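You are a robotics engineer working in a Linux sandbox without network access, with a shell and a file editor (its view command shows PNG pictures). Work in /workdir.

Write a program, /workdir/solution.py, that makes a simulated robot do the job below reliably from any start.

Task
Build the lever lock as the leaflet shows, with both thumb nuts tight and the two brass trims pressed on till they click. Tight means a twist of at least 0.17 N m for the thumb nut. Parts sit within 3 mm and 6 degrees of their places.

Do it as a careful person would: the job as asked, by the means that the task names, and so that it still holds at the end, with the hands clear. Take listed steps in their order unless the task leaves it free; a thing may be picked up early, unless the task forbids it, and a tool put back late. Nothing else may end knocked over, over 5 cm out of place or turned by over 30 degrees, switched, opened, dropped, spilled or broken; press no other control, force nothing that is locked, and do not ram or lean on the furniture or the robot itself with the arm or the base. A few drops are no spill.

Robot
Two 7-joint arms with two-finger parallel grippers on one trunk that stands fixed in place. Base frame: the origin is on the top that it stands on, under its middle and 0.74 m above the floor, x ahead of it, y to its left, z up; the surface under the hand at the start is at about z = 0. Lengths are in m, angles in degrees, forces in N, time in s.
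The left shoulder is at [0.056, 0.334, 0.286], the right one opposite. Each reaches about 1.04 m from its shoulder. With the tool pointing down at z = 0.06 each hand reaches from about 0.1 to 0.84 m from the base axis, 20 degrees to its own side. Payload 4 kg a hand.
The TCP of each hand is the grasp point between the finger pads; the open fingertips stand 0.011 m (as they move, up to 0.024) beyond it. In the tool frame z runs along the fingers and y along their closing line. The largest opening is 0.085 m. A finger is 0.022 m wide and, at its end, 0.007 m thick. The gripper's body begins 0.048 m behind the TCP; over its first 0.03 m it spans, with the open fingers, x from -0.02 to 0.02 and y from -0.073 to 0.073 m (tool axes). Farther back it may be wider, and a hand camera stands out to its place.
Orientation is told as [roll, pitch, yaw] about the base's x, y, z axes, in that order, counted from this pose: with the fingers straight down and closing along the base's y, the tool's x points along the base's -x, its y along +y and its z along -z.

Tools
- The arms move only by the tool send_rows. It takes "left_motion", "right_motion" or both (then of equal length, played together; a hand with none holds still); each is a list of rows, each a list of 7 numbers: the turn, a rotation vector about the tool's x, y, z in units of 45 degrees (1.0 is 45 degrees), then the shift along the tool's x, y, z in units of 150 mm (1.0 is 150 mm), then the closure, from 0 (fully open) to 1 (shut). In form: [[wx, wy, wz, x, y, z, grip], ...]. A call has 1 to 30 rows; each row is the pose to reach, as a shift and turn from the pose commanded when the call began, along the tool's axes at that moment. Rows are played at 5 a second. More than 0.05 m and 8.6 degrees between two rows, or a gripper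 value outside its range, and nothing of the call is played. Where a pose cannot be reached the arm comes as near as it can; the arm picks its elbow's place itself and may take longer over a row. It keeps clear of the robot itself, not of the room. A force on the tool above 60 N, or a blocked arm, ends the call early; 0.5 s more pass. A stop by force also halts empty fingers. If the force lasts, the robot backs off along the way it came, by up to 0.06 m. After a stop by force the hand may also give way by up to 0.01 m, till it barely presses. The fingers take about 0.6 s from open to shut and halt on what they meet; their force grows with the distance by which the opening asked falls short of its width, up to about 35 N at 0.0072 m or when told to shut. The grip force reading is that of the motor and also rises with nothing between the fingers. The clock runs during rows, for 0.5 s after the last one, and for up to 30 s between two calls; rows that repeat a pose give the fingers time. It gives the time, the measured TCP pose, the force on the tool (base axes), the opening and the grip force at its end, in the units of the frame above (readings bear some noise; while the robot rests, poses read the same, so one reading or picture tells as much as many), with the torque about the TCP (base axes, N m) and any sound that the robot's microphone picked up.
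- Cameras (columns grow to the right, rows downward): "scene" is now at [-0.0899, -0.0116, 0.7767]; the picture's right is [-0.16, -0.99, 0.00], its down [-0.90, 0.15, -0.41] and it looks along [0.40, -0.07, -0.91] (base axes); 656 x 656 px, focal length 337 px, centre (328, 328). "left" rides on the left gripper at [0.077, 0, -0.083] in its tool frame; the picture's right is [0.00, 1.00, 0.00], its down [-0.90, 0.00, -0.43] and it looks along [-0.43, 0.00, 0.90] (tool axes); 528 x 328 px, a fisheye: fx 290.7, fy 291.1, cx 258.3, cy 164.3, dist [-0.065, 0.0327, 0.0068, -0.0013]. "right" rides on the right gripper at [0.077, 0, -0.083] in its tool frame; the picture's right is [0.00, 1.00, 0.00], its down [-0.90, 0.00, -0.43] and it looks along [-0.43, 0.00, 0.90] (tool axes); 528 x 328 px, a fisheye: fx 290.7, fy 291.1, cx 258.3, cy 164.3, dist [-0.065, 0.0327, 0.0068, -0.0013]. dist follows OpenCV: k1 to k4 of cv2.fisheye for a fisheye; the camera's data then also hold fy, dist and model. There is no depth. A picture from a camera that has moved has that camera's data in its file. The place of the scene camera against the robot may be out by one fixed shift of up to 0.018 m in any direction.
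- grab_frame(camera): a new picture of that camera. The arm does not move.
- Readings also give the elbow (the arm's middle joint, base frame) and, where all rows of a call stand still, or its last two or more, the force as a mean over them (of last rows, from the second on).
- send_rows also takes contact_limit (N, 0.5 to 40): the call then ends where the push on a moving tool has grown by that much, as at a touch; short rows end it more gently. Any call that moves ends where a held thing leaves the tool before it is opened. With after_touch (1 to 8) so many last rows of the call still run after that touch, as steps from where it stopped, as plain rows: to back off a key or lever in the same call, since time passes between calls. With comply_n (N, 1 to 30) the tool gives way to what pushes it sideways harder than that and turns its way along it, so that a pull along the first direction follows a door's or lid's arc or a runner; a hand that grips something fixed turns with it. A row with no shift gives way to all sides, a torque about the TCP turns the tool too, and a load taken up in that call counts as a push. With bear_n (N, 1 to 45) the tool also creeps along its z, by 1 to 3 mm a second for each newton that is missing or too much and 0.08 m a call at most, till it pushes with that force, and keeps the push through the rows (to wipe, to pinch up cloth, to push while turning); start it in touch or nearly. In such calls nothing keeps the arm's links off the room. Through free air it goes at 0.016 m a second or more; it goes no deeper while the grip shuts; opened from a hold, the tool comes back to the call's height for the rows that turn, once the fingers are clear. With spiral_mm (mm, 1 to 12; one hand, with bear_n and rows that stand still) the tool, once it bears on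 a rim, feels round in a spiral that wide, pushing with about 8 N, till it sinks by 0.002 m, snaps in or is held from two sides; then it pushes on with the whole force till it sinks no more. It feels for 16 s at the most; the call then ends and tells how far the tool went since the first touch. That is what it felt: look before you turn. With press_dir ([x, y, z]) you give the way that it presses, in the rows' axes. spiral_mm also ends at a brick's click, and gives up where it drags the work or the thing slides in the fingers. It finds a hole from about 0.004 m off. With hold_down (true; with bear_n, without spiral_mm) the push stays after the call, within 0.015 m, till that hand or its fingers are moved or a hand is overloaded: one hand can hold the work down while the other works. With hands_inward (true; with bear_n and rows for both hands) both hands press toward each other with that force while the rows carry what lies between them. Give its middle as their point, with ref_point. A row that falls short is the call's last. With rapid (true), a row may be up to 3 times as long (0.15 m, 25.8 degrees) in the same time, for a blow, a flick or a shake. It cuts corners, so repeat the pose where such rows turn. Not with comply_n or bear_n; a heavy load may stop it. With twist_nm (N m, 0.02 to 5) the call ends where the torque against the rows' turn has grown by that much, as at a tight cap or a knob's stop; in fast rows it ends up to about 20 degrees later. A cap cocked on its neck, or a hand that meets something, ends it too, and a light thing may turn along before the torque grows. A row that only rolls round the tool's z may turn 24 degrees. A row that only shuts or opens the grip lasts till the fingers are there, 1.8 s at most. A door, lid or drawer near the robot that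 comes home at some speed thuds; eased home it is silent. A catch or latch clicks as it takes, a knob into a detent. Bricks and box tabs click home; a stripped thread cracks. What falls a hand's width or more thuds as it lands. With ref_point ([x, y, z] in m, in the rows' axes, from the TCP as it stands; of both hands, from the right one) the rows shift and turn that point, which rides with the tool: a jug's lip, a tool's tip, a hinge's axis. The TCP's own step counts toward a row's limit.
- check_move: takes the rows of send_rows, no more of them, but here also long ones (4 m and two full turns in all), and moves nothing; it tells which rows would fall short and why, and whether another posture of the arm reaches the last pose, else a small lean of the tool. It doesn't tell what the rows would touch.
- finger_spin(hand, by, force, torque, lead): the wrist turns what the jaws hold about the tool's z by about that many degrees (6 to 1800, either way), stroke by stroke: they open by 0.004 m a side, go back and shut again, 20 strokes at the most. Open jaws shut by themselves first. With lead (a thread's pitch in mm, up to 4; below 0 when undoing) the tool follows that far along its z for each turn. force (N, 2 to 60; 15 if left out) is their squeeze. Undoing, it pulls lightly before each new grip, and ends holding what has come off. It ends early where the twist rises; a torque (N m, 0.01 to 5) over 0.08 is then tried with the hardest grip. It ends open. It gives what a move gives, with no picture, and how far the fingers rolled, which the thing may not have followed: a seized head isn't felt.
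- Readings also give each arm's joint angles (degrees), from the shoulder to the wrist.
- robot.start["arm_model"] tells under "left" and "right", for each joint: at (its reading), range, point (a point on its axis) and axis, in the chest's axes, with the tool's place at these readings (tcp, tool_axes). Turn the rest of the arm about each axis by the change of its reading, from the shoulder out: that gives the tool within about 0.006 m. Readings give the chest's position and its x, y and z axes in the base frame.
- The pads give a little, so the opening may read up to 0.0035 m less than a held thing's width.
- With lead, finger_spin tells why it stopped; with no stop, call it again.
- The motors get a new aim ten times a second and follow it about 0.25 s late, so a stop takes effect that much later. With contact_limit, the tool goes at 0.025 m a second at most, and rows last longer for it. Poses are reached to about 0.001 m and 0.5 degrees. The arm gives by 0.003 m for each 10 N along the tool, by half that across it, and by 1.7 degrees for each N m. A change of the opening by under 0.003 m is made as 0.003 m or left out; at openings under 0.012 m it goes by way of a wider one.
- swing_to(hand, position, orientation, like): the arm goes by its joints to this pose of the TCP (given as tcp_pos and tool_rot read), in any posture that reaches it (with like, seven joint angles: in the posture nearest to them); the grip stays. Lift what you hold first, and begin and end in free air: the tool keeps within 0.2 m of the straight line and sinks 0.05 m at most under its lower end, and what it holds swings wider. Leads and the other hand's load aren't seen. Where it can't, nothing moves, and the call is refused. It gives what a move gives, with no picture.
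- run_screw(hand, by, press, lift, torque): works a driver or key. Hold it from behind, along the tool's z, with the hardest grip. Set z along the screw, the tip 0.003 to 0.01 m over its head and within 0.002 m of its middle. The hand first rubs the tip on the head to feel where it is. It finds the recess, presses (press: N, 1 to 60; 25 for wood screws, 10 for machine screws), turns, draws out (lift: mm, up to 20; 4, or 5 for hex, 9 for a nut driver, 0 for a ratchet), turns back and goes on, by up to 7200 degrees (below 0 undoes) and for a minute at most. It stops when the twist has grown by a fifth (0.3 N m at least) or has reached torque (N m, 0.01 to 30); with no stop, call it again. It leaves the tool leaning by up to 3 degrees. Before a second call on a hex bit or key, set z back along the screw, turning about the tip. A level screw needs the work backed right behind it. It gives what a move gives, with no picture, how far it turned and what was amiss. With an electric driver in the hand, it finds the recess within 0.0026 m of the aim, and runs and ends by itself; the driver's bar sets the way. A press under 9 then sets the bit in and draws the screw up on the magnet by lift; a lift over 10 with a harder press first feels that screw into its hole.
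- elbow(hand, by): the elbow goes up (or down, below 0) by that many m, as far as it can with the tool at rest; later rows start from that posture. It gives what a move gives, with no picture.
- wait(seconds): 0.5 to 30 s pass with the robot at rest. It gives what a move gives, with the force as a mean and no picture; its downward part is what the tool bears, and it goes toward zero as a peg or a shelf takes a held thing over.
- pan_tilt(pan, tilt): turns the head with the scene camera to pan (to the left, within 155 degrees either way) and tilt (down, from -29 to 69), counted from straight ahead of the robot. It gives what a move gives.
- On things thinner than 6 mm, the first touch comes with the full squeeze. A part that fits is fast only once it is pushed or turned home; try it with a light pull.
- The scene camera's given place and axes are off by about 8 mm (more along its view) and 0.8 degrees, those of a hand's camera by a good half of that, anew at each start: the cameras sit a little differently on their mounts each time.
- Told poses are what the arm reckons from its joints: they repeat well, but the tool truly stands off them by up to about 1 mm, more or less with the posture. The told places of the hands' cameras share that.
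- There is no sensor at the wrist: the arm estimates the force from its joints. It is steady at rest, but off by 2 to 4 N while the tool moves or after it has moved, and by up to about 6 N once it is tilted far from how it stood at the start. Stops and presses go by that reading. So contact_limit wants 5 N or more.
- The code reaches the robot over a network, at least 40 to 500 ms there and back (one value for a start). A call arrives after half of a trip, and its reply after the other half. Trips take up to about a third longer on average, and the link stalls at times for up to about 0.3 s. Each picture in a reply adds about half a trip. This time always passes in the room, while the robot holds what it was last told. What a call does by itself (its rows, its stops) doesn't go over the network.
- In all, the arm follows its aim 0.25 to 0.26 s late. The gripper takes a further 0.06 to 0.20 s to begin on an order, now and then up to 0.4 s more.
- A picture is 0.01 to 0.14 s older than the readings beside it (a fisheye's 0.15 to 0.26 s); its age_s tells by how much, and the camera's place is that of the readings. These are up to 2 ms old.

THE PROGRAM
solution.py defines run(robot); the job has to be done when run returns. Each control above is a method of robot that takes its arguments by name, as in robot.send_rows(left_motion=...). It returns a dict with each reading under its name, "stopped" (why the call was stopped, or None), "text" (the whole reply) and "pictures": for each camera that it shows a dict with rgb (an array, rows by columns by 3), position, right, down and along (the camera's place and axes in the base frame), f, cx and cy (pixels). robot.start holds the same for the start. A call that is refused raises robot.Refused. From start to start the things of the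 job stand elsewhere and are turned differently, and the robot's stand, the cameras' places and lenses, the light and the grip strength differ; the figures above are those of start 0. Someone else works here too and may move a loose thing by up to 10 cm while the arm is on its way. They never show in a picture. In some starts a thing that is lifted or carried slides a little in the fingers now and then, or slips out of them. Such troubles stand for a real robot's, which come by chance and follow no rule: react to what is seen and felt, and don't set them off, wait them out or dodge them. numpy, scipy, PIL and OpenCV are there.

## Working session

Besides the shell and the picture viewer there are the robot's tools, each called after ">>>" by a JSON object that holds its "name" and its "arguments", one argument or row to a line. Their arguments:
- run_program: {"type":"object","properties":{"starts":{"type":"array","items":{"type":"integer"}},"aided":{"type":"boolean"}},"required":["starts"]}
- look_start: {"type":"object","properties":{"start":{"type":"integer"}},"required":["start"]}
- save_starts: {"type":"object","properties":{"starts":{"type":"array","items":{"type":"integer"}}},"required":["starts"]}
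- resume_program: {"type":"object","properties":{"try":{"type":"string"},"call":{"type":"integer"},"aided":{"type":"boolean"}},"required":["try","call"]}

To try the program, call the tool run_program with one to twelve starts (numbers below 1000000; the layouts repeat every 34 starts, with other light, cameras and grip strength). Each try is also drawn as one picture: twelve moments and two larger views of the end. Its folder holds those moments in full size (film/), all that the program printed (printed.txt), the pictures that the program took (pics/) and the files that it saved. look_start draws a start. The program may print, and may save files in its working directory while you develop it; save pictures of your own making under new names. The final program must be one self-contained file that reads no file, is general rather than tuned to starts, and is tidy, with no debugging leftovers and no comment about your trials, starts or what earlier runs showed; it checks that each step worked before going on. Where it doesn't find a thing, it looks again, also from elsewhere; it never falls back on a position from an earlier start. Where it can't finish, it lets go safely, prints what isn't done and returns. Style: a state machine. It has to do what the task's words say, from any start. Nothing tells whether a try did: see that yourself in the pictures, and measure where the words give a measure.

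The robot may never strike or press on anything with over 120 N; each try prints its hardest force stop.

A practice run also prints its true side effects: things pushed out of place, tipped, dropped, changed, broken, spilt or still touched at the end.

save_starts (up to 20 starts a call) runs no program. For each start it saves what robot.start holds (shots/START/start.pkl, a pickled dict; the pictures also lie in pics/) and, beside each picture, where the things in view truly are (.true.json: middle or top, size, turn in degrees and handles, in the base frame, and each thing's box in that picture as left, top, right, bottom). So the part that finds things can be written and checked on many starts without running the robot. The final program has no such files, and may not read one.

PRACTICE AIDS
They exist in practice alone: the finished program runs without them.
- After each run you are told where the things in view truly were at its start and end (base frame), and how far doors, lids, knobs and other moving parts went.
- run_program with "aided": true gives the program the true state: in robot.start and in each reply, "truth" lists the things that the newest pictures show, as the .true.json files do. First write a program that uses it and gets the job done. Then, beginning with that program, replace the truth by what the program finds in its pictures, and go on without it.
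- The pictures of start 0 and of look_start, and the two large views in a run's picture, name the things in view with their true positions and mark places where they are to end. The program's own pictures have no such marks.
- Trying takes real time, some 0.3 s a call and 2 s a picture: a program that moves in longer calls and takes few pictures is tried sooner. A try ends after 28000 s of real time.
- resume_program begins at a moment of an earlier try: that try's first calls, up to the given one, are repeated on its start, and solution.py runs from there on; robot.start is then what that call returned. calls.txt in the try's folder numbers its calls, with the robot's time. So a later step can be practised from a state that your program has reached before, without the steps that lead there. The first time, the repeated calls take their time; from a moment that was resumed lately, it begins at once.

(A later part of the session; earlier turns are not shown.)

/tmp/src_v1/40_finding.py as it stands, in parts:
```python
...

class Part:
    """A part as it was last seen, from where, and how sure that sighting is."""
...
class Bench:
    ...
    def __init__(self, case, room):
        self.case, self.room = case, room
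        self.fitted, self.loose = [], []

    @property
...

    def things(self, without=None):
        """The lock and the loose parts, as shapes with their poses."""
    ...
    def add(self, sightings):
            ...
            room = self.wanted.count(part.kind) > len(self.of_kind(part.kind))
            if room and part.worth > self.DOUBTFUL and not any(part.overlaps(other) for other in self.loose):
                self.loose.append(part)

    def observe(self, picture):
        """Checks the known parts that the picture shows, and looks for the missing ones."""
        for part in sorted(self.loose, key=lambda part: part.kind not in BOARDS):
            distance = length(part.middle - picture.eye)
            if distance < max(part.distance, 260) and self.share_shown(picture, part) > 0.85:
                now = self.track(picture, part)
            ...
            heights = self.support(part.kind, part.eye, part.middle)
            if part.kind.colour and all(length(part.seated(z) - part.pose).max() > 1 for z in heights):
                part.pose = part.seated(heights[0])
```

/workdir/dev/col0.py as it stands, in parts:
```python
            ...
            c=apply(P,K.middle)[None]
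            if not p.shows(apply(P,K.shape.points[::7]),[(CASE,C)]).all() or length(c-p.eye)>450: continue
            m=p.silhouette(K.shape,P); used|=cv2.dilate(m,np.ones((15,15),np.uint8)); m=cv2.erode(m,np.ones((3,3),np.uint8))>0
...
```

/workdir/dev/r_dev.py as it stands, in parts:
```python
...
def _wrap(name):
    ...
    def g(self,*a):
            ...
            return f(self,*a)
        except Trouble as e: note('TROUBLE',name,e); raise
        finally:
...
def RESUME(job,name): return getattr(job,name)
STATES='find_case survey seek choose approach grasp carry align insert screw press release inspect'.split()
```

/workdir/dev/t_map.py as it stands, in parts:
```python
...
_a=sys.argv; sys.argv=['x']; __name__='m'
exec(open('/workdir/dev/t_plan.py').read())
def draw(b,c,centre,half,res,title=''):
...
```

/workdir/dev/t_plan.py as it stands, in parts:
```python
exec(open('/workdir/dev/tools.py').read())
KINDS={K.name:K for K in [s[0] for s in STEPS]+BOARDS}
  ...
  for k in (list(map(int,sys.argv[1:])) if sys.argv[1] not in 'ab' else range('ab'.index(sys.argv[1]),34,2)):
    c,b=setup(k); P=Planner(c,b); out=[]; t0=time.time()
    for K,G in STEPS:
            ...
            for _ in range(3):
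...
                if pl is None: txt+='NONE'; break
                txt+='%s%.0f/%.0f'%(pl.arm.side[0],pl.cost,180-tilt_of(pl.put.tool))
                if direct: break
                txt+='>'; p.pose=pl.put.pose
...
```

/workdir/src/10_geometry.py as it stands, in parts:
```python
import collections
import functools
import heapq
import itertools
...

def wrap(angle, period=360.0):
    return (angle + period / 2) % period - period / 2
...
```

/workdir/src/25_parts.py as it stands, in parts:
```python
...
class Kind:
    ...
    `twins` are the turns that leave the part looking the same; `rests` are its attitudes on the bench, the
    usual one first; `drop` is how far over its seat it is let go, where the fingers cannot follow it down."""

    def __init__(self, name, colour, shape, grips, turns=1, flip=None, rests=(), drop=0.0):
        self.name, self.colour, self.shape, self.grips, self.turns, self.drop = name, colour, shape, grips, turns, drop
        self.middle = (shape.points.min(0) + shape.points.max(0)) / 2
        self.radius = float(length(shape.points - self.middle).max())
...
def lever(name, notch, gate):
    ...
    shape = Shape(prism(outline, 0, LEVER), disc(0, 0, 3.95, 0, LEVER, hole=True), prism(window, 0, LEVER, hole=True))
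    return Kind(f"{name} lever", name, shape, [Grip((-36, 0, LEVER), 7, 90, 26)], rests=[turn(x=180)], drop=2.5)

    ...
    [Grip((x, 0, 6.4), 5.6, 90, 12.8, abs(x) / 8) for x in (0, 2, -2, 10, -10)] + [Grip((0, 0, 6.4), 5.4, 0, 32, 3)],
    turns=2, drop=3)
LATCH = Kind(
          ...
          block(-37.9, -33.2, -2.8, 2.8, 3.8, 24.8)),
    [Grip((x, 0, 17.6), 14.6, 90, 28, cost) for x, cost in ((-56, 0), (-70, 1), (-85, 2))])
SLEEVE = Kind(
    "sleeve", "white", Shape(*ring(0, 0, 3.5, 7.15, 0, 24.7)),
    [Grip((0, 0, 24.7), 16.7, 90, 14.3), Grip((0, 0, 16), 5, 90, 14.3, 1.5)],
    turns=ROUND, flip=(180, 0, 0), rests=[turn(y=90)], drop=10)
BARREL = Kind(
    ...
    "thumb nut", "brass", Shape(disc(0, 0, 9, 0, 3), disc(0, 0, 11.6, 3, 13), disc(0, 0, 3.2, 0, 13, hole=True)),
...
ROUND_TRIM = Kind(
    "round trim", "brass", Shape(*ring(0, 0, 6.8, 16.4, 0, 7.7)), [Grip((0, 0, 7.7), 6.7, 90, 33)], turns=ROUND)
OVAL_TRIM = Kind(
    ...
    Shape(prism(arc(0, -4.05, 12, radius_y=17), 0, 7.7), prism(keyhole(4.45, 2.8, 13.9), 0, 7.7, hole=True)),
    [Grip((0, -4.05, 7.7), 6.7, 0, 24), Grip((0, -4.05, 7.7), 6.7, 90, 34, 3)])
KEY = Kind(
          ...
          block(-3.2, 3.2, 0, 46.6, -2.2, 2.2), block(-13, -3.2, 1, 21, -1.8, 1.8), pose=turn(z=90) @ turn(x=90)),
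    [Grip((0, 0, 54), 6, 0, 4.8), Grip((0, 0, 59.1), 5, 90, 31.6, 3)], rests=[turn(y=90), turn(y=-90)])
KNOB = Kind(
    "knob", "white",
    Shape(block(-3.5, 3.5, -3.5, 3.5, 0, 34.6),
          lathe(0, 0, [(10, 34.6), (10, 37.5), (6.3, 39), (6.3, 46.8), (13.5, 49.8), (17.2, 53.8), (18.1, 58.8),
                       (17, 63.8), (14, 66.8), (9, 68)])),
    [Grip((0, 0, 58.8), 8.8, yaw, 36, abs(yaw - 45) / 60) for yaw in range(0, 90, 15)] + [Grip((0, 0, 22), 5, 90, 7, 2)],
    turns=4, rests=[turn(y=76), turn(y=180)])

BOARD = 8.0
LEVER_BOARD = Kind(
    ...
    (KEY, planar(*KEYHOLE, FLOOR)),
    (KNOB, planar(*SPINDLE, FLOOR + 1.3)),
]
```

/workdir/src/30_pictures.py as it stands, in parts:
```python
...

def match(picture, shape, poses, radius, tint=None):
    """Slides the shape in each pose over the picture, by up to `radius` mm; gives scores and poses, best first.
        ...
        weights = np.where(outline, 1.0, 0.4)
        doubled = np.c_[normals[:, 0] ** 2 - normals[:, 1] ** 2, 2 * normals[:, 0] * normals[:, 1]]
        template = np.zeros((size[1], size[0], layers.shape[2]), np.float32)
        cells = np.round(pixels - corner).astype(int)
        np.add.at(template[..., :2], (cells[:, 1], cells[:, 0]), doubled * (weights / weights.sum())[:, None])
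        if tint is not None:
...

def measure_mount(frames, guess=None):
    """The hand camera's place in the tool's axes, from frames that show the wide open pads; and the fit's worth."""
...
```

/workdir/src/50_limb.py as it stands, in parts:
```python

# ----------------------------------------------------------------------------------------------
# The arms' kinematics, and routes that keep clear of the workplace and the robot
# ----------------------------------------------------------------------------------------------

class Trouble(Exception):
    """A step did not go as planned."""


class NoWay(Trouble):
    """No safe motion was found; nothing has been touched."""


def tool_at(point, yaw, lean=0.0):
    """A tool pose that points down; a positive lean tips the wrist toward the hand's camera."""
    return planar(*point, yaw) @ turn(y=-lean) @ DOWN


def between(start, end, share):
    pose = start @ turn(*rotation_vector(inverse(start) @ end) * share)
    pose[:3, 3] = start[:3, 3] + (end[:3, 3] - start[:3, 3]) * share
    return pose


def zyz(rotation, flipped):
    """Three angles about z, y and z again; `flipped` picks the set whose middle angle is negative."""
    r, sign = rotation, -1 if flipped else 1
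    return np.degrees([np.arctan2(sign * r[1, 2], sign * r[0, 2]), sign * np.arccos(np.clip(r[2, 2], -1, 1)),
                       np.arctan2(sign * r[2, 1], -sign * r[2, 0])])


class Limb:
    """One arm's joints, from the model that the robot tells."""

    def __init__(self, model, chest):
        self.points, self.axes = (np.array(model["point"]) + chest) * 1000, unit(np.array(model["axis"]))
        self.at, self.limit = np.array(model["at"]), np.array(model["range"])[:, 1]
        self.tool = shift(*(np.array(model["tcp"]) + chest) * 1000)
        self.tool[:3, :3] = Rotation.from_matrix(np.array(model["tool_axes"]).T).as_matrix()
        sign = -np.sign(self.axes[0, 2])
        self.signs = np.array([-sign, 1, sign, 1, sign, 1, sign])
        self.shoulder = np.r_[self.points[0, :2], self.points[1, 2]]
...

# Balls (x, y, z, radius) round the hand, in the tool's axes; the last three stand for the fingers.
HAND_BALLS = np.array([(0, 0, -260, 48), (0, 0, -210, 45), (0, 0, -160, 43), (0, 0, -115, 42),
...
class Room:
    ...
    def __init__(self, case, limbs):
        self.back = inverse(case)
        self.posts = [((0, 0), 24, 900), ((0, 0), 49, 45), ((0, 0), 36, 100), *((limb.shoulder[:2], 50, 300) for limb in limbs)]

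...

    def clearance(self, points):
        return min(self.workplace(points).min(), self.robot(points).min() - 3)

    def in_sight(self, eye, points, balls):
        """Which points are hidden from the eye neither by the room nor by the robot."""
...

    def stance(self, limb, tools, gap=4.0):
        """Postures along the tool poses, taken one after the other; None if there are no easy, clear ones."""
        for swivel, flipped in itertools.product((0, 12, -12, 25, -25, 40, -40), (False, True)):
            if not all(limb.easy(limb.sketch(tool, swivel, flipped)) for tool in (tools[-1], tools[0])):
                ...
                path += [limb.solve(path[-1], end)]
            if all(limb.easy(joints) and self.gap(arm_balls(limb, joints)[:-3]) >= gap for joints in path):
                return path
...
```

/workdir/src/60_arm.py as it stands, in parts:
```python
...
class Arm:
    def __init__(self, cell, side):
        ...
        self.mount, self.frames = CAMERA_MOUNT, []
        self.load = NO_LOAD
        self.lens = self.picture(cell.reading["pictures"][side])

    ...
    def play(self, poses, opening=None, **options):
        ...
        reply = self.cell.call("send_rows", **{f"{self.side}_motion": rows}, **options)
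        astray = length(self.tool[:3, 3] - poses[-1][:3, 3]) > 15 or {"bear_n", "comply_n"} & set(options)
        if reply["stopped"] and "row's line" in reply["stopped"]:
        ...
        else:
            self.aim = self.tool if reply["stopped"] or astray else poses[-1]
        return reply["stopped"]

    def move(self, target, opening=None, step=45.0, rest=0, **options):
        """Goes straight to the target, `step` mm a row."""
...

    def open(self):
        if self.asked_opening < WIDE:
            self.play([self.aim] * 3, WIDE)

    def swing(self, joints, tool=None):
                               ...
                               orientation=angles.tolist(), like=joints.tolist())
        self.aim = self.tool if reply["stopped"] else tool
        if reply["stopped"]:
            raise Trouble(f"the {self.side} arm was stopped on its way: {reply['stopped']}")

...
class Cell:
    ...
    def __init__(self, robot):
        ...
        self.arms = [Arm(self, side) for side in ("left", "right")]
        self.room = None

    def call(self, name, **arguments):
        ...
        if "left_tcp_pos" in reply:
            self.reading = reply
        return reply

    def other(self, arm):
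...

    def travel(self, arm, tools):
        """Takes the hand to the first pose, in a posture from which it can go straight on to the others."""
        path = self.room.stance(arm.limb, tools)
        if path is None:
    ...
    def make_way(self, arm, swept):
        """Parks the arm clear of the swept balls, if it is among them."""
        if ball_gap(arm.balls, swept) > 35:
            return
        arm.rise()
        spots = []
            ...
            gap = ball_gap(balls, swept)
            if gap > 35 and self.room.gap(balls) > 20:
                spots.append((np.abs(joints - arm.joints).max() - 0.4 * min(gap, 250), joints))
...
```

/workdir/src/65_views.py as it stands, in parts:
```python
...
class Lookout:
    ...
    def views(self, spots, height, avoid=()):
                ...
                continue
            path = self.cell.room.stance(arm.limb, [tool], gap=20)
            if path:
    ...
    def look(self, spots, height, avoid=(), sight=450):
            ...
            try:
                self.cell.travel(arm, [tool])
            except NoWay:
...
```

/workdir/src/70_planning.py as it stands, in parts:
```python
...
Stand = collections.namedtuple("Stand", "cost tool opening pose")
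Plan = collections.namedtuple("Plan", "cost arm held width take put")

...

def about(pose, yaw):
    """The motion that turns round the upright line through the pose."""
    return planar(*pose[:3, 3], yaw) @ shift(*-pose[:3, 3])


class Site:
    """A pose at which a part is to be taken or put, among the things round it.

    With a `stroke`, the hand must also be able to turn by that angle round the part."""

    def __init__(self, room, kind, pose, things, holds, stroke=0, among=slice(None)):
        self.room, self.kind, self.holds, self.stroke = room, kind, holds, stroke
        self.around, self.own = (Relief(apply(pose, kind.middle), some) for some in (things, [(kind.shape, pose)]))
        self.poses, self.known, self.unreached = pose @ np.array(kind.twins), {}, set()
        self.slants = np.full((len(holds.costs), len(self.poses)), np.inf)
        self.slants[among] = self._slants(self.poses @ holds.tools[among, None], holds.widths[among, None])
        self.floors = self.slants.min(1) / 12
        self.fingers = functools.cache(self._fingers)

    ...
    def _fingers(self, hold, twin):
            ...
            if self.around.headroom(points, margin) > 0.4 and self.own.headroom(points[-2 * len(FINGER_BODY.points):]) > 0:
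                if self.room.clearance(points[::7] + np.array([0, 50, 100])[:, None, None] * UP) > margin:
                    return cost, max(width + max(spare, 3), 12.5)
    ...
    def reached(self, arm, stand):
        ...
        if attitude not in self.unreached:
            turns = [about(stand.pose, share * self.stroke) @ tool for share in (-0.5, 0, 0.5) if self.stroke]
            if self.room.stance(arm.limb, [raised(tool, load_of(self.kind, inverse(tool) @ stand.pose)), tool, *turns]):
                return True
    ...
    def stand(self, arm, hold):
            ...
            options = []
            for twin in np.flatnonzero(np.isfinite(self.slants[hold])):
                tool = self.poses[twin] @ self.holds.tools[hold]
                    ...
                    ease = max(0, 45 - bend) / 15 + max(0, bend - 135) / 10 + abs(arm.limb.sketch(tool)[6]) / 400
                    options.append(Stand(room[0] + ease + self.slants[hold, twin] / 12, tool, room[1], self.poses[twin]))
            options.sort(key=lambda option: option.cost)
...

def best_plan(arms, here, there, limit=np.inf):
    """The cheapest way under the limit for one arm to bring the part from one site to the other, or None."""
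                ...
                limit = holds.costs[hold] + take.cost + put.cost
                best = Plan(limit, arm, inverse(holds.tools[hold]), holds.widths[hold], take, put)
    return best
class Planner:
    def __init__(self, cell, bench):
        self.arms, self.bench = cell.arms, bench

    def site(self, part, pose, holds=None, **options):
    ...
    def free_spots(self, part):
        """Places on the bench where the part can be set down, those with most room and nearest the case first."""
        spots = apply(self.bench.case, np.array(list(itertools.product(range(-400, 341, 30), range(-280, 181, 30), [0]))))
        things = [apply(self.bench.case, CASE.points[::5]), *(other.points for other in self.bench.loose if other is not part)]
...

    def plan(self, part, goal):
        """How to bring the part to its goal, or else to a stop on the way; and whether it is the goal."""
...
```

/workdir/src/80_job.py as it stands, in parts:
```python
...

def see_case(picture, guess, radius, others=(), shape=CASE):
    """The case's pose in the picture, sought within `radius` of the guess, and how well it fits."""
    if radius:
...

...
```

View /workdir/v/m.png

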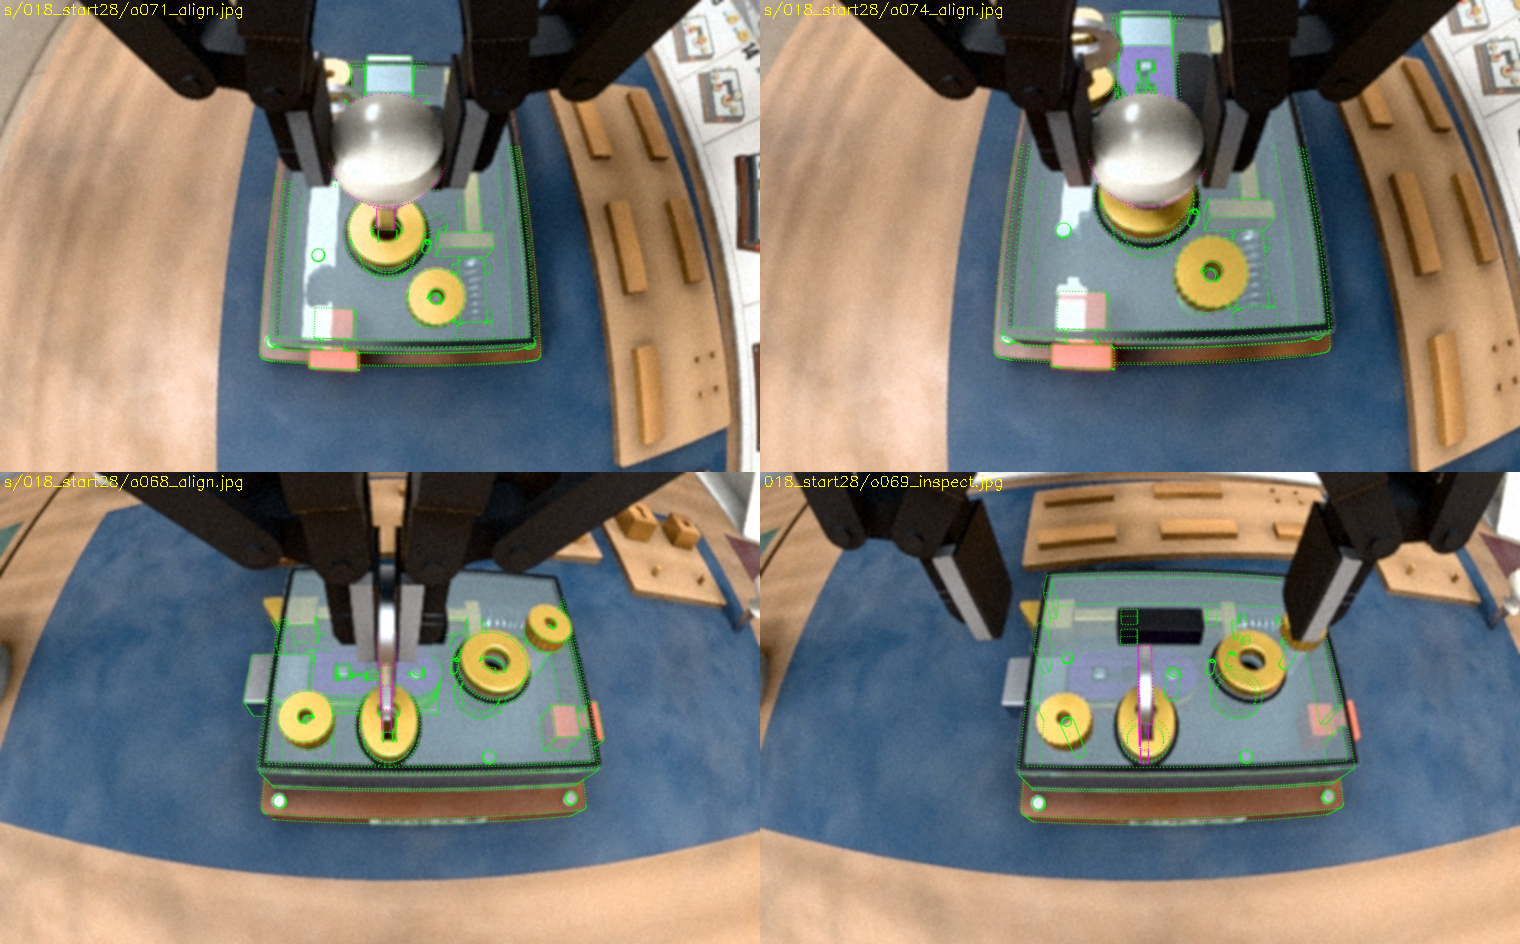

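```bash
cd /workdir && python - <<'EOF'
def edit(f):
    global s,cur
    if cur: open(cur,'w').write(s)
    cur=f
    if f: s=open(f).read()
cur=None
def rep(a,b):
    global s
    assert s.count(a)==1,(s.count(a),a)
    s=s.replace(a,b)
edit('src/25_parts.py')
rep('''usual one first; `drop` is how far over its seat it is let go, where the fingers cannot follow it down."""

    def __init__(self, name, colour, shape, grips, turns=1, flip=None, rests=(), drop=0.0):
        self.name, self.colour, self.shape, self.grips, self.turns, self.drop = name, colour, shape, grips, turns, drop
''','''usual one first; `drop` is how far over its seat it is let go, where the fingers cannot follow it down;
    if it meets something more than `slack` above that, it has not gone in."""

    def __init__(self, name, colour, shape, grips, turns=1, flip=None, rests=(), drop=0.0, slack=1.5):
        self.name, self.colour, self.shape, self.grips, self.turns = name, colour, shape, grips, turns
        self.drop, self.slack = drop, slack
''')
rep('drop=2.5)','drop=2.5, slack=1.2)')
rep('turns=2, drop=3)','turns=2, drop=3, slack=2.5)')
rep('drop=10)','drop=10, slack=4)')
rep('''for x, cost in ((-56, 0), (-70, 1), (-85, 2))])''','''for x, cost in ((-56, 0), (-70, 1), (-85, 2))]
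    + [Grip((-35.5, 0, 24.8), 12, yaw, 5, 4) for yaw in (0, 90)])''')
rep('[Grip((0, 0, 13), 10.5, 90, 23.4)], turns=ROUND)','[Grip((0, 0, 13), 10.5, 90, 23.4)], turns=ROUND, slack=9)')
rep('[Grip((0, 0, 7.7), 6.7, 90, 33)], turns=ROUND)','[Grip((0, 0, 7.7), 6.7, 90, 33)], turns=ROUND, slack=3)')
rep('Grip((0, -4.05, 7.7), 6.7, 90, 34, 3)])','Grip((0, -4.05, 7.7), 6.7, 90, 34, 3)], slack=3)')
rep('rests=[turn(y=90), turn(y=-90)])','rests=[turn(y=90), turn(y=-90)], slack=4)')
rep('rests=[turn(y=76), turn(y=180)])','rests=[turn(y=76), turn(y=180)], slack=4)')
rep('FLOOR + 1.3)','FLOOR + 3)')
rep('BOARD = 8.0','TRIMS = [OVAL_TRIM, ROUND_TRIM]\nPITCH = 1.0\n\nBOARD = 8.0')

edit('src/30_pictures.py')
rep('''def measure_mount(''','''def slides(picture, shape, pose, frame):
    """The likeliest poses of a held thing that may have slid along the pads and turned between them."""
    index, outline = picture.visible(shape, pose)
    if len(index) < 12:
        return []
    index, outline = (column[::len(index) // 200 + 1] for column in (index, outline))
    steps = np.arange(-12, 13) * 0.75
    shifts = np.array(list(itertools.product(steps, [0], steps)))
    found = []
    for angle in range(-24, 25, 3):
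        turned = frame @ turn(y=angle) @ inverse(frame) @ pose
        points = apply(turned, shape.points[index])
        _, normals = picture.normals(points, shape.tangents[index] @ turned[:3, :3].T)
        pixels = picture.project(points + (shifts @ frame[:3, :3].T)[:, None]).astype(np.float32)
        field = cv2.remap(picture.edge_field, pixels, None, cv2.INTER_LINEAR)
        scores = np.average(np.sum(field * doubled(normals), 2), 1, np.where(outline, 1.0, 0.4))
        found.append((scores.max(), shift(*frame[:3, :3] @ shifts[scores.argmax()]) @ turned))
    return [pose for _, pose in sorted(found, key=lambda item: -item[0])[:3]]


def measure_mount(''')
rep('''        doubled = np.c_[normals[:, 0] ** 2 - normals[:, 1] ** 2, 2 * normals[:, 0] * normals[:, 1]]
''','')
rep('doubled * (weights','doubled(normals) * (weights')
rep('''def match(''','''def doubled(normals):
    return np.c_[normals[:, 0] ** 2 - normals[:, 1] ** 2, 2 * normals[:, 0] * normals[:, 1]]


def match(''')

edit('src/40_finding.py')
rep('''class Part:''','''def see_case(picture, guess, radius, others=(), shape=CASE):
    """The case's pose in the picture, sought within `radius` of the guess, and how well it fits."""
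    if radius:
        yaws = np.arange(-(radius // 6), radius // 6 + 1) * 2
        guess = match(picture, CASE, [guess @ turn(z=yaw) for yaw in yaws], radius)[0][1]
    for spread in ([5, 5, 3, 0.5, 0.5, 3], [2, 2, 1, 0.3, 0.3, 1]):
        guess = fit([picture], shape, guess, spread, others=others)
    return guess, agreement(picture, shape, guess, others)


def see_held(picture, kind, held):
    """The pose, in the tool's axes, of a part that was last known to be held in the given one; and how well it fits."""
    grip, pose = picture.tool @ shift(z=tip_depth(picture.opening) - 5), picture.tool @ held
    guesses = [pose, *slides(picture, kind.shape, pose, grip)]
    fits = [fit([picture], kind.shape, guess, [1, 0.4, 0.7, 0.5, 1, 2], grip) for guess in guesses]
    worths = [likeness(picture, kind, pose) + 0.08 * (rank == 0) for rank, pose in enumerate(fits)]
    note("held", np.array(worths))
    pose = fits[np.argmax(worths)]
    if kind is KNOB:
        pose = max((pose @ turn(z=yaw) for yaw in range(-45, 45, 3)), key=lambda pose: agreement(picture, KNOB_SPINDLE, pose, [(KNOB_HEAD, pose)]))
        pose = fit([picture], KNOB.shape, pose, [0.3, 0.3, 0.3, 0.2, 0.2, 3], pose)
    return inverse(picture.tool) @ pose, max(worths)


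class Part:''')
rep('''        self.fitted, self.loose = [], []
''','''        self.fitted, self.loose, self.refuted = [], [], []
''')
rep('''    def things(self''','''    def assembly(self):
        return Assembly([(CASE, np.eye(4)), *((kind.shape, place) for kind, place in self.fitted)])

    def spots(self):
        """A grid of points over the part of the bench where parts may lie."""
        spots = apply(self.case, grid(range(-480, 401, 30), range(-330, 391, 30), 8))
        return spots[(self.room.workplace(spots) > 10) & (self.room.robot(spots) > 10)]

    def things(self''')
rep('''            if room and part.worth > self.DOUBTFUL and not''','''            refuted = any(old.kind is part.kind and length(old.middle - part.middle) < 15 for old in self.refuted)
            least = self.SURE if refuted else self.DOUBTFUL
            if room and part.worth > least and not''')
rep('''    def observe(self''','''    def refute(self, part):
        """Forgets a part that is not where it was thought to be."""
        self.loose = [other for other in self.loose if other is not part]
        self.refuted.append(part)

    def observe(self''')

edit('src/25_parts.py')
rep('''KNOB = Kind(
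    "knob", "white",
    Shape(block(-3.5, 3.5, -3.5, 3.5, 0, 34.6),
          lathe(0, 0, [(10, 34.6), (10, 37.5), (6.3, 39), (6.3, 46.8), (13.5, 49.8), (17.2, 53.8), (18.1, 58.8),
                       (17, 63.8), (14, 66.8), (9, 68)])),
''','''KNOB_SPINDLE = Shape(block(-3.5, 3.5, -3.5, 3.5, 0, 34.6), spacing=0.6)
KNOB_HEAD = Shape(lathe(0, 0, [(10, 34.6), (10, 37.5), (6.3, 39), (6.3, 46.8), (13.5, 49.8), (17.2, 53.8), (18.1, 58.8),
                               (17, 63.8), (14, 66.8), (9, 68)]))
KNOB = Kind(
    "knob", "white", Shape(*KNOB_SPINDLE.solids, *KNOB_HEAD.solids),
''')

edit('src/10_geometry.py')
rep('''def wrap(''','''def level(pose, z=0.0):
    return planar(*pose[:2, 3], z, yaw_of(pose))


def about(pose, yaw):
    """The motion that turns round the upright line through the pose."""
    return planar(*pose[:3, 3], yaw) @ shift(*-pose[:3, 3])


def apart(first, second):
    """The distance and the angle between two poses."""
    change = inverse(first) @ second
    return np.array([length(change[:3, 3]), length(rotation_vector(change))])


def grid(xs, ys, z):
    return np.array(list(itertools.product(xs, ys, [z])), float)


def wrap(''')

edit('src/50_limb.py')
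rep('''def tool_at(''','''class Slipped(Trouble):
    """The part is no longer between the fingers."""


class Stuck(Exception):
    """The job cannot be finished."""


def tool_at(''')
rep('the last three stand for the fingers','the last five stand for the wide open fingers')
rep('limb.shoulder[:2], 50, 300)','limb.shoulder[:2], 50, 335)')
rep('''    def clearance(self, points):
        return min(''','''    def clearance(self, points):
        """The least distance of these points from the room and the robot's fixed parts as they rise."""
        points = points + np.array([0, 50, 100])[:, None, None] * UP
        return min(''')
rep('''    def stance(self, limb, tools, gap=4.0):
        """Postures along the tool poses, taken one after the other; None if there are no easy, clear ones."""
''','''    def stance(self, limb, tools, roomy=False):
        """Postures along the tool poses, taken one after the other; None if there are no easy, clear ones.

        If `roomy`, there must be space to spare, even for wide open fingers."""
        gap, balls = (20, slice(None)) if roomy else (4, slice(-5))
''')
rep('arm_balls(limb, joints)[:-3]) >= gap','arm_balls(limb, joints)[balls]) >= gap')

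edit('src/65_views.py')
rep('[tool], gap=20)','[tool], roomy=True)')
rep('self.cell.travel(arm, [tool])','self.cell.travel(arm, [tool], roomy=True)')

edit('src/60_arm.py')
rep('''        self.load = NO_LOAD
        self.lens''','''        self.load, self.gripped = NO_LOAD, None
        self.lens''')
rep('''            self.aim = self.tool if reply["stopped"] or astray else poses[-1]
        return''','''            self.aim = self.tool if reply["stopped"] or astray else poses[-1]
        self.check_grip(reply)
        return''')
rep(''' or {"bear_n", "comply_n"} & set(options)''','')
rep('''    def move(self''','''    def check_grip(self, reply):
        if self.gripped and ("left the tool" in (reply["stopped"] or "") or self.opening < self.gripped - 3.5):
            self.load, self.gripped = NO_LOAD, None
            raise Slipped(f"it slipped out of the {self.side} hand")

    def move(self''')
rep('''    def open(self):
        if self.asked_opening < WIDE:
            self.play([self.aim] * 3, WIDE)
''','''    def feel(self, target, step=1.2):
        """Goes gently toward the target, until something stops it twice."""
        for _ in range(2):
            if not self.move(target, step=step, contact_limit=6) or length(self.aim[:3, 3] - target[:3, 3]) < 1.5:
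                return

    def open(self, opening=WIDE):
        self.load, self.gripped = NO_LOAD, None
        if opening != self.asked_opening:
            self.play([self.aim] * 3, opening)

    def close_on(self, width):
        """Shuts the fingers; tells whether they met something of this width."""
        self.play([self.aim] * 3, 0)
        return abs(self.opening - width + 0.5) < 2.5
''')
rep('''        self.aim = self.tool if reply["stopped"] else tool
''','''        self.aim = self.tool if reply["stopped"] else tool
        self.check_grip(reply)
''')
rep('''        self.room = None
''','''        self.room, self.sounds = None, []
''')
rep('''            self.reading = reply
''','''            self.reading = reply
        self.sounds += [line[6:].strip() for line in reply["text"].splitlines() if line.startswith("heard:")]
''')
rep('''    def travel(self, arm, tools):''','''    def travel(self, arm, tools, roomy=False):''')
rep('self.room.stance(arm.limb, tools)','self.room.stance(arm.limb, tools, roomy)')
rep('''        if ball_gap(arm.balls, swept) > 35:
            return
''','''        enough = min(35, ball_gap(arm.balls[:1], swept) - 8)
        if ball_gap(arm.balls, swept) > enough:
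            return
''')
rep('if gap > 35 and','if gap > enough and')

edit('src/70_planning.py')
rep('''def about(pose, yaw):
    """The motion that turns round the upright line through the pose."""
    return planar(*pose[:3, 3], yaw) @ shift(*-pose[:3, 3])


''','')
rep('''    With a `stroke`, the hand must also be able to turn by that angle round the part."""

    def __init__(self, room, kind, pose, things, holds, stroke=0, among=slice(None)):
        self.room, self.kind, self.holds, self.stroke = room, kind, holds, stroke
''','''    At its `seat` in the lock a steep slant costs more, and a nut needs room for the hand's strokes.
    Only the holds with the indices `among` are thought of."""

    def __init__(self, room, kind, pose, things, holds, seat=False, among=slice(None)):
        self.room, self.kind, self.holds, self.stroked = room, kind, holds, seat and kind is NUT
''')
rep('''        self.floors = self.slants.min(1) / 12
''','''        self.costs = self.slants / 12 + (np.maximum(self.slants - 20, 0) / 6 if seat else 0)
        self.floors = self.costs.min(1)
''')
rep('''        self.slants = np.full((len(holds.costs), len(self.poses)), np.inf)
        self.slants[among] =''','''        slants = np.full((len(holds.costs), len(self.poses)), np.inf)
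        slants[among] =''')
rep('self.costs = self.slants / 12 + (np.maximum(self.slants - 20','self.costs = slants / 12 + (np.maximum(slants - 20')
rep('np.isfinite(self.slants[hold])','np.isfinite(self.costs[hold])')
rep('self.slants[hold, twin] / 12','self.costs[hold, twin]')
rep('< 0.26)','< 0.55)')
rep('points[::7] + np.array([0, 50, 100])[:, None, None] * UP)','points[::7])')
rep('''            turns = [about(stand.pose, share * self.stroke) @ tool for share in (-0.5, 0, 0.5) if self.stroke]
''','''            turns = strokes(stand.pose, tool) if self.stroked else []
''')
rep('''class Site:''','''def strokes(nut, tool):
    """The poses between which the tool turns to run the nut down."""
    return [about(nut, share * STROKE) @ tool for share in (-0.5, 0, 0.5)]


class Site:''')
rep('''"cost arm held width take put")''','''"cost part arm held width take put final")''')
rep('''def best_plan(arms, here, there, limit=np.inf):''','''def best_plan(arms, part, here, there, limit=np.inf):''')
rep('Plan(limit, arm, inverse(holds.tools[hold]), holds.widths[hold], take, put)','Plan(limit, part, arm, inverse(holds.tools[hold]), holds.widths[hold], take, put, there.seat)')
rep('self.holds, self.stroked = room, kind, holds, seat and kind is NUT','self.holds, self.seat = room, kind, holds, seat')
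rep('if self.stroked else','if self.seat and self.kind is NUT else')
rep('''    def __init__(self, cell, bench):
        self.arms, self.bench = cell.arms, bench
''','''    def __init__(self, bench):
        self.bench = bench
''')
rep('np.array(list(itertools.product(range(-400, 341, 30), range(-280, 181, 30), [0])))','grid(range(-400, 341, 30), range(-280, 181, 30), 0)')
s=s[:s.index('    def plan(self')]+'''    def plan(self, arms, parts, goal):
        """How to bring one of the parts to the goal, or else to a stop on the way; None if there is no way."""
        there = self.site(parts[0], goal, seat=True)
        heres, best = [self.site(part, part.pose) for part in parts], None
        for part, here in zip(parts, heres):
            best = best_plan(arms, part, here, there, best.cost if best else np.inf) or best
        if best and best.cost < 10:
            return best
        puts, limit = there.handy(arms), best.cost - 3 if best else np.inf
        for part, here in zip(parts, heres):
            takes = here.handy(arms)
            for count, spot in enumerate(self.free_spots(part)[:8] if len(takes) and len(puts) else []):
                if best and count > 1:
                    break
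                for stop in self.stops(part, spot):
                    second = best_plan(arms, part, self.site(part, stop, among=puts), there, limit)
                    first = second and best_plan(arms, part, here, self.site(part, stop, among=takes), limit - second.cost)
                    if first:
                        best, limit = first, first.cost + second.cost - 1
        return best

    def stand(self, plan, pose, seat=False):
        """The stand for the plan's arm and hold with the part in this pose; None if there is none."""
        holds = holds_from([(inverse(plan.held), plan.width, 0)])
        return self.site(plan.part, pose, holds, seat=seat).stand(plan.arm, 0)

    def way_down(self, plan):
        """The plan changed so that it sets the held part down on the bench; None if that cannot be done."""
        for lift, spot in itertools.product((0, 4, 10), self.free_spots(plan.part)[:8]):
            stands = [self.stand(plan, shift(z=lift) @ stop) for stop in self.stops(plan.part, spot)]
            if any(stands):
                return plan._replace(put=min(filter(None, stands), key=lambda stand: stand.cost), final=False)
        return None

    def poke(self, arms, part):
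        """An arm, the first if it will do, and the tool's pose with its shut fingertips on the middle of a fitted part."""
        top = *part.kind.middle[:2], part.kind.shape.high[2] + 1
        holds = holds_from([(tool_at(top, yaw, lean) @ shift(-11 * np.sign(lean), 0, -tip_depth(0)), 0, 0)
                            for yaw in range(0, 360 // part.kind.turns, 30) for lean in LEANS[:11]])
        site = Site(self.bench.room, part.kind, part.pose, self.bench.things(), holds)
        options = [(stand.cost + rank, arm, stand.tool) for rank, arm in enumerate(arms)
                   for hold in range(len(holds.costs)) if (stand := site.stand(arm, hold))]
        if not options:
            raise NoWay("no hand gets there to press")
        return min(options, key=lambda option: option[0])[1:]
'''
edit(None)
open('src/80_job.py','w').write('''

# ----------------------------------------------------------------------------------------------
# The job: a state machine in which each state is a method that gives the next one
# ----------------------------------------------------------------------------------------------

class Job:
    def __init__(self, robot):
        self.cell = Cell(robot)
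        self.lookout = Lookout(self.cell)
        self.bench = self.planner = self.plan = None
        self.lost, self.goal, self.entry, self.pressed = None, None, 0.0, False
        self.tries = collections.Counter()

    def run(self, state):
        while state:
            try:
                state = state()
            except Slipped as trouble:
                print(f"{self.kind.name}: {trouble}")
                self.bench.loose.remove(self.part)
                self.lost, state = self.arm.tool[:3, 3], self.recover
            except Trouble as trouble:
                print(f"{self.kind.name}: {trouble}")
                state = self.recover
            except Stuck as reason:
                print(f"{self.kind.name}: {reason}")
                state = self.give_up

    @property
    def arm(self):
        return self.plan.arm

    @property
    def part(self):
        return self.plan.part

    @property
    def step(self):
        return STEPS[min(len(self.bench.fitted), len(STEPS) - 1) if self.bench else 0]

    @property
    def kind(self):
        return self.step[0]

    def seat(self, case):
        """The pose in which the next part is let go."""
        return case @ shift(z=self.kind.drop) @ self.step[1]

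    def count(self, what, limit):
        self.tries[what] += 1
        if self.tries[what] > limit:
            raise Stuck(f"too many tries to {what}")
        return self.tries[what]

    # Looking round

    def find_case(self):
        turn_of_head = (None, 0, 40, -40)[self.count("find the case", 4) - 1]
        reply = self.cell.reading
        if turn_of_head is not None:
            self.cell.call("pan_tilt", pan=turn_of_head, tilt=60)
            reply = self.cell.call("grab_frame", camera="scene")
        limbs = [arm.limb for arm in self.cell.arms]
        for _, guess in case_guesses(Picture(reply["pictures"]["scene"], "scene"))[:3]:
            self.cell.room = Room(level(guess), limbs)
            picture, _ = self.lookout.look(apply(level(guess), grid((-90, 0, 90), (-80, 0, 80), 30)), 160, sight=300)
            case, worth = see_case(picture, level(guess), 30)
            note("case", case[:3, 3], yaw_of(case), worth)
            if worth > 0.45:
                self.cell.room = Room(level(case), limbs)
                self.bench = Bench(level(case), self.cell.room)
                self.planner = Planner(self.bench)
                self.bench.observe(picture)
                return self.survey
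        return self.find_case

    def scan(self, spots, height, kinds):
        """Looks at the spots until all parts of these kinds have been seen for sure."""
        while len(spots) > 2 and set(kinds) & set(self.bench.missing()):
            try:
                picture, shown = self.lookout.look(spots, height, sight=1.9 * height)
            except NoWay:
                return
            self.bench.observe(picture)
            note("scan", len(spots), shown.sum(), [kind.name for kind in self.bench.missing()])
            if not shown.any():
                return
            spots = spots[~shown]

    def survey(self):
        self.scan(self.bench.spots(), 240, self.bench.wanted)
        return self.choose

    def seek(self):
        """Looks for the next part round the place where it was lost, then everywhere, then from nearer."""
        self.count("find it", 8)
        spots = self.bench.spots()
        if self.lost is None:
            self.scan(spots, (240, 170, 200, 150)[self.count("search the bench", 4) - 1], [self.kind])
        else:
            self.scan(spots[length((spots - self.lost)[:, :2]) < 130], 190, [self.kind])
            self.lost = None
        return self.seek if len(self.bench.of_kind(self.kind)) < self.bench.wanted.count(self.kind) else self.choose

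    # Taking a part

    def choose(self):
        if len(self.bench.fitted) == len(STEPS):
            return self.finish
        parts = self.bench.of_kind(self.kind)
        if not parts:
            return self.seek
        willing = [arm for arm in self.cell.arms if self.tries[arm.side] <= self.tries[self.cell.other(arm).side] + 1]
        goal = self.seat(self.bench.case)
        plan = self.planner.plan(willing, parts, goal) or (len(willing) < 2 and self.planner.plan(self.cell.arms, parts, goal))
        if not plan:
            self.count("find a way to take it", 2)
            self.lost = parts[0].middle
            self.bench.refute(parts[0])
            return self.seek
        self.plan = plan
        note("plan", self.kind.name, self.arm.side, plan.cost, plan.final, 180 - tilt_of(plan.take.tool), 180 - tilt_of(plan.put.tool), plan.take.cost, plan.put.cost)
        return self.approach

    def hover(self, tool, lift, least):
        """The pose at least `lift` over this one where the fingers can open, and how far they can: `least` or more."""
        headroom = Relief(tool[:3, 3], self.bench.things()).headroom(apply(tool, hand_points(WIDE, 50, 15)), 6)
        pose = shift(z=max(lift, 6 - headroom)) @ tool
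        clear = (opening for opening in (WIDE, 65, 45) if self.cell.room.clearance(apply(pose, hand_points(opening))) > 5)
        return pose, max(least, next(clear, least))

    def approach(self):
        """Goes over the part and looks whether it still lies as it did."""
        self.count("get at it", 14)
        arm, part, take = self.arm, self.part, self.plan.take
        hover, opening = self.hover(take.tool, 45, take.opening)
        if opening < arm.asked_opening:
            arm.open(opening)
        self.cell.travel(arm, [raised(hover), hover, take.tool])
        arm.move(hover, opening, step=25, rest=1)
        picture = arm.look()
        now = self.bench.track(picture, part)
        if part.kind not in (COVER, KEY):
            now = max(now, self.bench.recognise(picture, part.kind, part.middle), key=lambda sighting: sighting.worth)
        note("close look", now.worth, (inverse(part.pose) @ now.pose)[:3, 3], rotation_vector(inverse(part.pose) @ now.pose))
        if now.worth < 0.42:
            self.lost = part.middle
            self.bench.refute(part)
            self.bench.observe(picture)
            return self.seek
        part.pose, part.worth, part.eye = now.pose, max(now.worth, Bench.SURE + 0.01), now.eye
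        self.bench.observe(picture, part)
        again = self.planner.stand(self.plan, part.pose)
        if again and again.cost < take.cost + 1 and np.all(apart(again.tool, take.tool) < (15, 25)):
            self.plan = self.plan._replace(take=again)
            return self.grasp
        state = self.choose()
        if state == self.approach and self.part is part and self.arm is arm:
            if np.all(apart(self.plan.take.tool, take.tool) < (15, 25)):
                return self.grasp
        return state

    def grasp(self):
        arm, take, width = self.arm, self.plan.take, self.plan.width
        arm.move(self.hover(take.tool, 30, take.opening)[0], take.opening, step=15, rest=2)
        fingers = apply(take.tool, hand_points(take.opening))
        depth = -Relief(take.tool[:3, 3], self.bench.things()).headroom(fingers, 12)
        arm.move(shift(z=min(max(depth, 0) + 8, arm.aim[2, 3] - take.tool[2, 3])) @ take.tool, step=6)
        arm.feel(take.tool, step=2)
        off = (inverse(arm.tool) @ take.tool)[:3, 3]
        note("down", off, take.opening, arm.opening)
        if arm.tool[2, 3] - take.tool[2, 3] > 2.5:
            raise Trouble("the fingers met something beside it")
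        if not arm.close_on(width):
            note("closed", arm.opening, width)
            arm.open(take.opening)
            raise Trouble("the fingers did not close on it")
        note("closed", arm.opening, width, arm.read("ft_force"))
        self.plan = self.plan._replace(held=shift(off[0], 0, off[2]) @ self.plan.held)
        arm.load, arm.gripped = load_of(self.kind, self.plan.held), arm.opening
        arm.move(shift(z=20) @ arm.aim, step=5)
        return self.carry

    # Putting it in its place

    def carry(self):
        arm, put = self.arm, self.plan.put
        points = np.r_[apply(put.pose, self.kind.shape.points), apply(put.tool, hand_points(self.plan.width))]
        self.entry = max(4, -Relief(put.pose[:3, 3], self.bench.things(self.part)).headroom(points, 3))
        self.goal = put.pose
        above = shift(z=self.entry + 6) @ put.pose @ inverse(self.plan.held)
        turns = strokes(put.pose, put.tool) if self.plan.final and self.kind is NUT else []
        self.cell.travel(arm, [raised(above, arm.load), above, put.tool, *turns])
        arm.move(shift(z=20) @ above, step=25)
        arm.move(above, step=5)
        self.tries["insert"] = 0
        return self.align if self.plan.final else self.insert

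    def align(self):
        """Measures the case and the held part in one picture, so that the camera's own errors cancel."""
        arm, plan = self.arm, self.plan
        picture = arm.look()
        held, worth = see_held(picture, self.kind, plan.held)
        case, borne_out = see_case(picture, self.bench.case, 0, [(self.kind.shape, arm.tool @ held)], self.bench.assembly())
        grip = shift(z=tip_depth(arm.opening) - 5); change = inverse(grip) @ held @ inverse(plan.held) @ grip
        note("align", borne_out, (inverse(self.bench.case) @ case)[:3, 3], "held", worth, change[:3, 3], rotation_vector(change))
        show(picture, [(self.bench.assembly(), case), (self.kind.shape, arm.tool @ held)])
        if borne_out < 0.25 or np.any(apart(case, self.bench.case) > (4, 2)):
            case = self.bench.case
        self.plan = plan._replace(held=held)
        if np.any(apart(inverse(held), inverse(plan.held)) > (2.5, 4)):
            self.count("follow its slides", 8)
            put = self.planner.stand(self.plan, self.seat(self.bench.case), seat=True)
            note("slid", put and put.cost)
            if not put:
                return self.set_down
            self.plan = self.plan._replace(put=put)
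            arm.load = load_of(self.kind, held)
            if np.any(apart(put.tool, plan.put.tool) > (15, 20)):
                return self.carry
        twin = inverse(self.seat(self.bench.case)) @ self.plan.put.pose
        self.goal = level(self.seat(case), self.seat(case)[2, 3]) @ twin
        return self.insert

    def insert(self):
        arm, target = self.arm, self.goal @ inverse(self.plan.held)
        above = shift(z=self.entry + 2) @ target
        arm.move(above, step=4)
        self.cell.sounds.clear()
        arm.feel(shift(z=-2) @ target)
        note("insert", (inverse(self.bench.case) @ arm.tool - inverse(self.bench.case) @ target)[:3, 3], arm.read("ft_force"))
        if arm.tool[2, 3] - target[2, 3] > self.kind.slack and self.plan.final:
            self.tries["insert"] += 1
            arm.move(shift(z=4) @ above, step=4)
            if self.tries["insert"] > 4:
                raise Trouble("it does not go into its place")
            return self.align
        return self.screw if self.plan.final and self.kind is NUT else self.release

    def screw(self):
        """Runs the nut down in strokes round its stud, until it stops the hand again and again."""
        arm, seated = self.arm, self.goal @ inverse(self.plan.held)
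        height, half, stops = arm.tool[2, 3] - seated[2, 3], STROKE / 2, 0

        def turned():
            return yaw_of(arm.tool @ inverse(seated))

        def arc_to(yaw, z):
            count = int(abs(yaw - turned()) / 8) + 1
            return [about(self.goal, angle) @ shift(z=z) @ seated for angle in np.linspace(turned(), yaw, count + 1)]

        arm.play(arc_to(-half, height - 1.5))
        arm.load, arm.gripped = NO_LOAD, None
        while stops < 3 and height > -4:
            arm.play([arm.aim] + arc_to(half, max(height, 0)), self.plan.put.opening)
            if not arm.close_on(self.plan.width):
                break
            stopped = arm.play(arc_to(-half, max(height, 0) - 0.3), twist_nm=0.3 if height > -1 else 0.2)
            height -= (half - turned()) / 360 * PITCH
            stops = 0 if not stopped else stops + 1 if turned() > 0 else 1
            note("~stroke", height, turned(), stops, arm.read("wrist_torque")[2], arm.read("ft_force"))
        if stops < 3 or height > 3:
            arm.open(self.plan.put.opening)
            self.part.pose, self.part.eye = self.goal, self.goal[:3, 3] + 300 * UP
            raise Trouble("it did not run down tight")
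        note("tight", height)
        return self.release

    def release(self):
        arm, opening = self.arm, self.plan.put.opening
        arm.play([arm.tool if self.kind.drop else arm.aim])
        arm.open(opening)
        self.part.pose = self.plan.put.pose
        self.pressed = "snap" in self.cell.sounds
        hover, opening = self.hover(arm.aim, 45, opening)
        arm.move(shift(z=15) @ arm.aim, step=4)
        arm.move(hover, step=12)
        if not self.plan.final:
            self.count("take it anew", 6)
            self.part.eye = self.part.middle + 300 * UP
            return self.choose
        self.part.pose = shift(z=-self.kind.drop) @ self.part.pose
        arm.open(opening)
        return self.inspect

    def inspect(self):
        """Looks whether the part sits in its place."""
        kind, place = self.step
        picture, others = self.arm.look(), self.bench.lock()
        case, worth = see_case(picture, self.bench.case, 0, [(kind.shape, self.part.pose)], self.bench.assembly())
        pose = fit([picture], kind.shape, case @ place, [1.5, 1.5, 0.5, 0.5, 0.5, 3], others=others)
        off = inverse(case @ place) @ pose
        note("inspect", worth, agreement(picture, kind.shape, pose, others), likeness(picture, kind, pose, others), off[:3, 3], rotation_vector(off))
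        show(picture, [(self.bench.assembly(), case), (kind.shape, pose)])
        self.goal = level(inverse(case) @ pose, place[2, 3])
        return self.press if kind in TRIMS and not self.pressed else self.note_done

    def press(self):
        """Pushes the trim with the shut fingertips, harder and harder, until it clicks."""
        arm, tool = self.planner.poke([self.arm, self.cell.other(self.arm)], Part(self.kind, shift(z=-0.5) @ self.bench.case @ self.goal))
        above = shift(z=12) @ tool
        self.cell.travel(arm, [raised(above), tool])
        arm.move(above, 0, step=15, rest=1)
        arm.feel(shift(z=-4) @ tool)
        self.cell.sounds.clear()
        touch = arm.aim
        while "snap" not in self.cell.sounds and arm.read("ft_force")[2] < 52 and touch[2, 3] - arm.aim[2, 3] < 32:
            if arm.move(shift(z=-3 if arm.read("ft_force")[2] < 42 else -1.5) @ arm.aim, step=1, rest=1):
                break
        note("press", self.cell.sounds, arm.read("ft_force"), (arm.tool - tool)[:3, 3], 180 - tilt_of(tool))
        arm.move(above, step=5)
        arm.rise()
        if "snap" not in self.cell.sounds:
            raise Trouble("it did not click")
        return self.note_done

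    def note_done(self):
        self.bench.loose.remove(self.part)
        self.bench.fitted.append((self.kind, self.goal))
        self.tries.clear()
        return self.choose

    # Troubles, and the end

    def recover(self):
        self.count("get over troubles", 10)
        if self.plan is None:
            return self.choose if self.bench else self.find_case
        if self.arm.gripped:
            self.tries[self.arm.side] += 1
            return self.set_down
        self.arm.move(shift(z=20) @ self.arm.tool, step=5)
        self.arm.rise()
        if self.lost is not None:
            return self.seek
        self.tries[self.arm.side] += 1
        return self.choose

    def set_down(self):
        plan = self.planner.way_down(self.plan)
        if not plan:
            raise Stuck("there is no place to set it down")
        self.plan = plan
        return self.carry

    def give_up(self):
        for arm in self.cell.arms:
            with contextlib.suppress(Trouble):
                if arm.gripped:
                    arm.feel(shift(z=-arm.aim[2, 3]) @ arm.aim, step=3)
                    arm.open(arm.opening + 6)
            with contextlib.suppress(Trouble):
                arm.rise()
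        left = STEPS[len(self.bench.fitted):] if self.bench else STEPS
        print("Not done:", ", ".join(kind.name for kind, _ in left))

    def finish(self):
        for arm in self.cell.arms:
            arm.rise()
        print("The lock is built.")


def run(robot):
    job = Job(robot)
    job.run(job.find_case)
''')
s=open('src/10_geometry.py').read().replace('import collections\n','import collections\nimport contextlib\n'); open('src/10_geometry.py','w').write(s)
edit('src/40_finding.py')
rep('''    def observe(self, picture):
        """Checks the known parts that the picture shows, and looks for the missing ones."""
        for part in sorted(self.loose, key=lambda part: part.kind not in BOARDS):
            distance = length(part.middle - picture.eye)
            if distance''','''    def observe(self, picture, settled=None):
        """Checks the known parts that the picture shows, but for the settled one, and looks for the missing ones."""
        for part in sorted(self.loose, key=lambda part: part.kind not in BOARDS):
            distance = length(part.middle - picture.eye)
            if part is not settled and distance''')
rep('''            if part.kind.colour and all(''','''            if part.kind.colour and part is not settled and all(''')
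edit('dev/r_dev.py')
rep("STATES='find_case survey seek choose approach grasp carry align insert screw press release inspect'.split()","STATES='find_case survey seek choose approach grasp carry align insert screw press release inspect note_done recover set_down give_up finish'.split()")
rep("except Trouble as e:","except (Trouble,Stuck) as e:")
edit('dev/t_plan.py')
rep("P=Planner(c,b)","P=Planner(b)")
rep("pl,direct=P.plan(p,b.case@shift(z=K.drop)@G)","pl=P.plan(c.arms,parts,b.case@shift(z=K.drop)@G)")
rep("if direct: break","p=pl.part\n                if pl.final: break")
edit('dev/tools.py')
s+='\ndef note(*a): pass\ndef show(*a): pass\n'
edit(None)
EOF
./build.sh dev/r_dev.py; export OMP_NUM_THREADS=1; timeout 500 python dev/t_plan.py 10 28 & timeout 500 python dev/t_plan.py 27 32; wait
```

```text
2276 /workdir/solution.py
10 24s spring:l11/0(15s)
28 15s spring:l7/0
27 54s spring:r8/0 dead bolt:r9/15(16s) sleeve:l4/20(18s) round trim:r4/15(9s)
32 81s spring:l9/10 thumb nut:r11/44>r0/0(66s)
```

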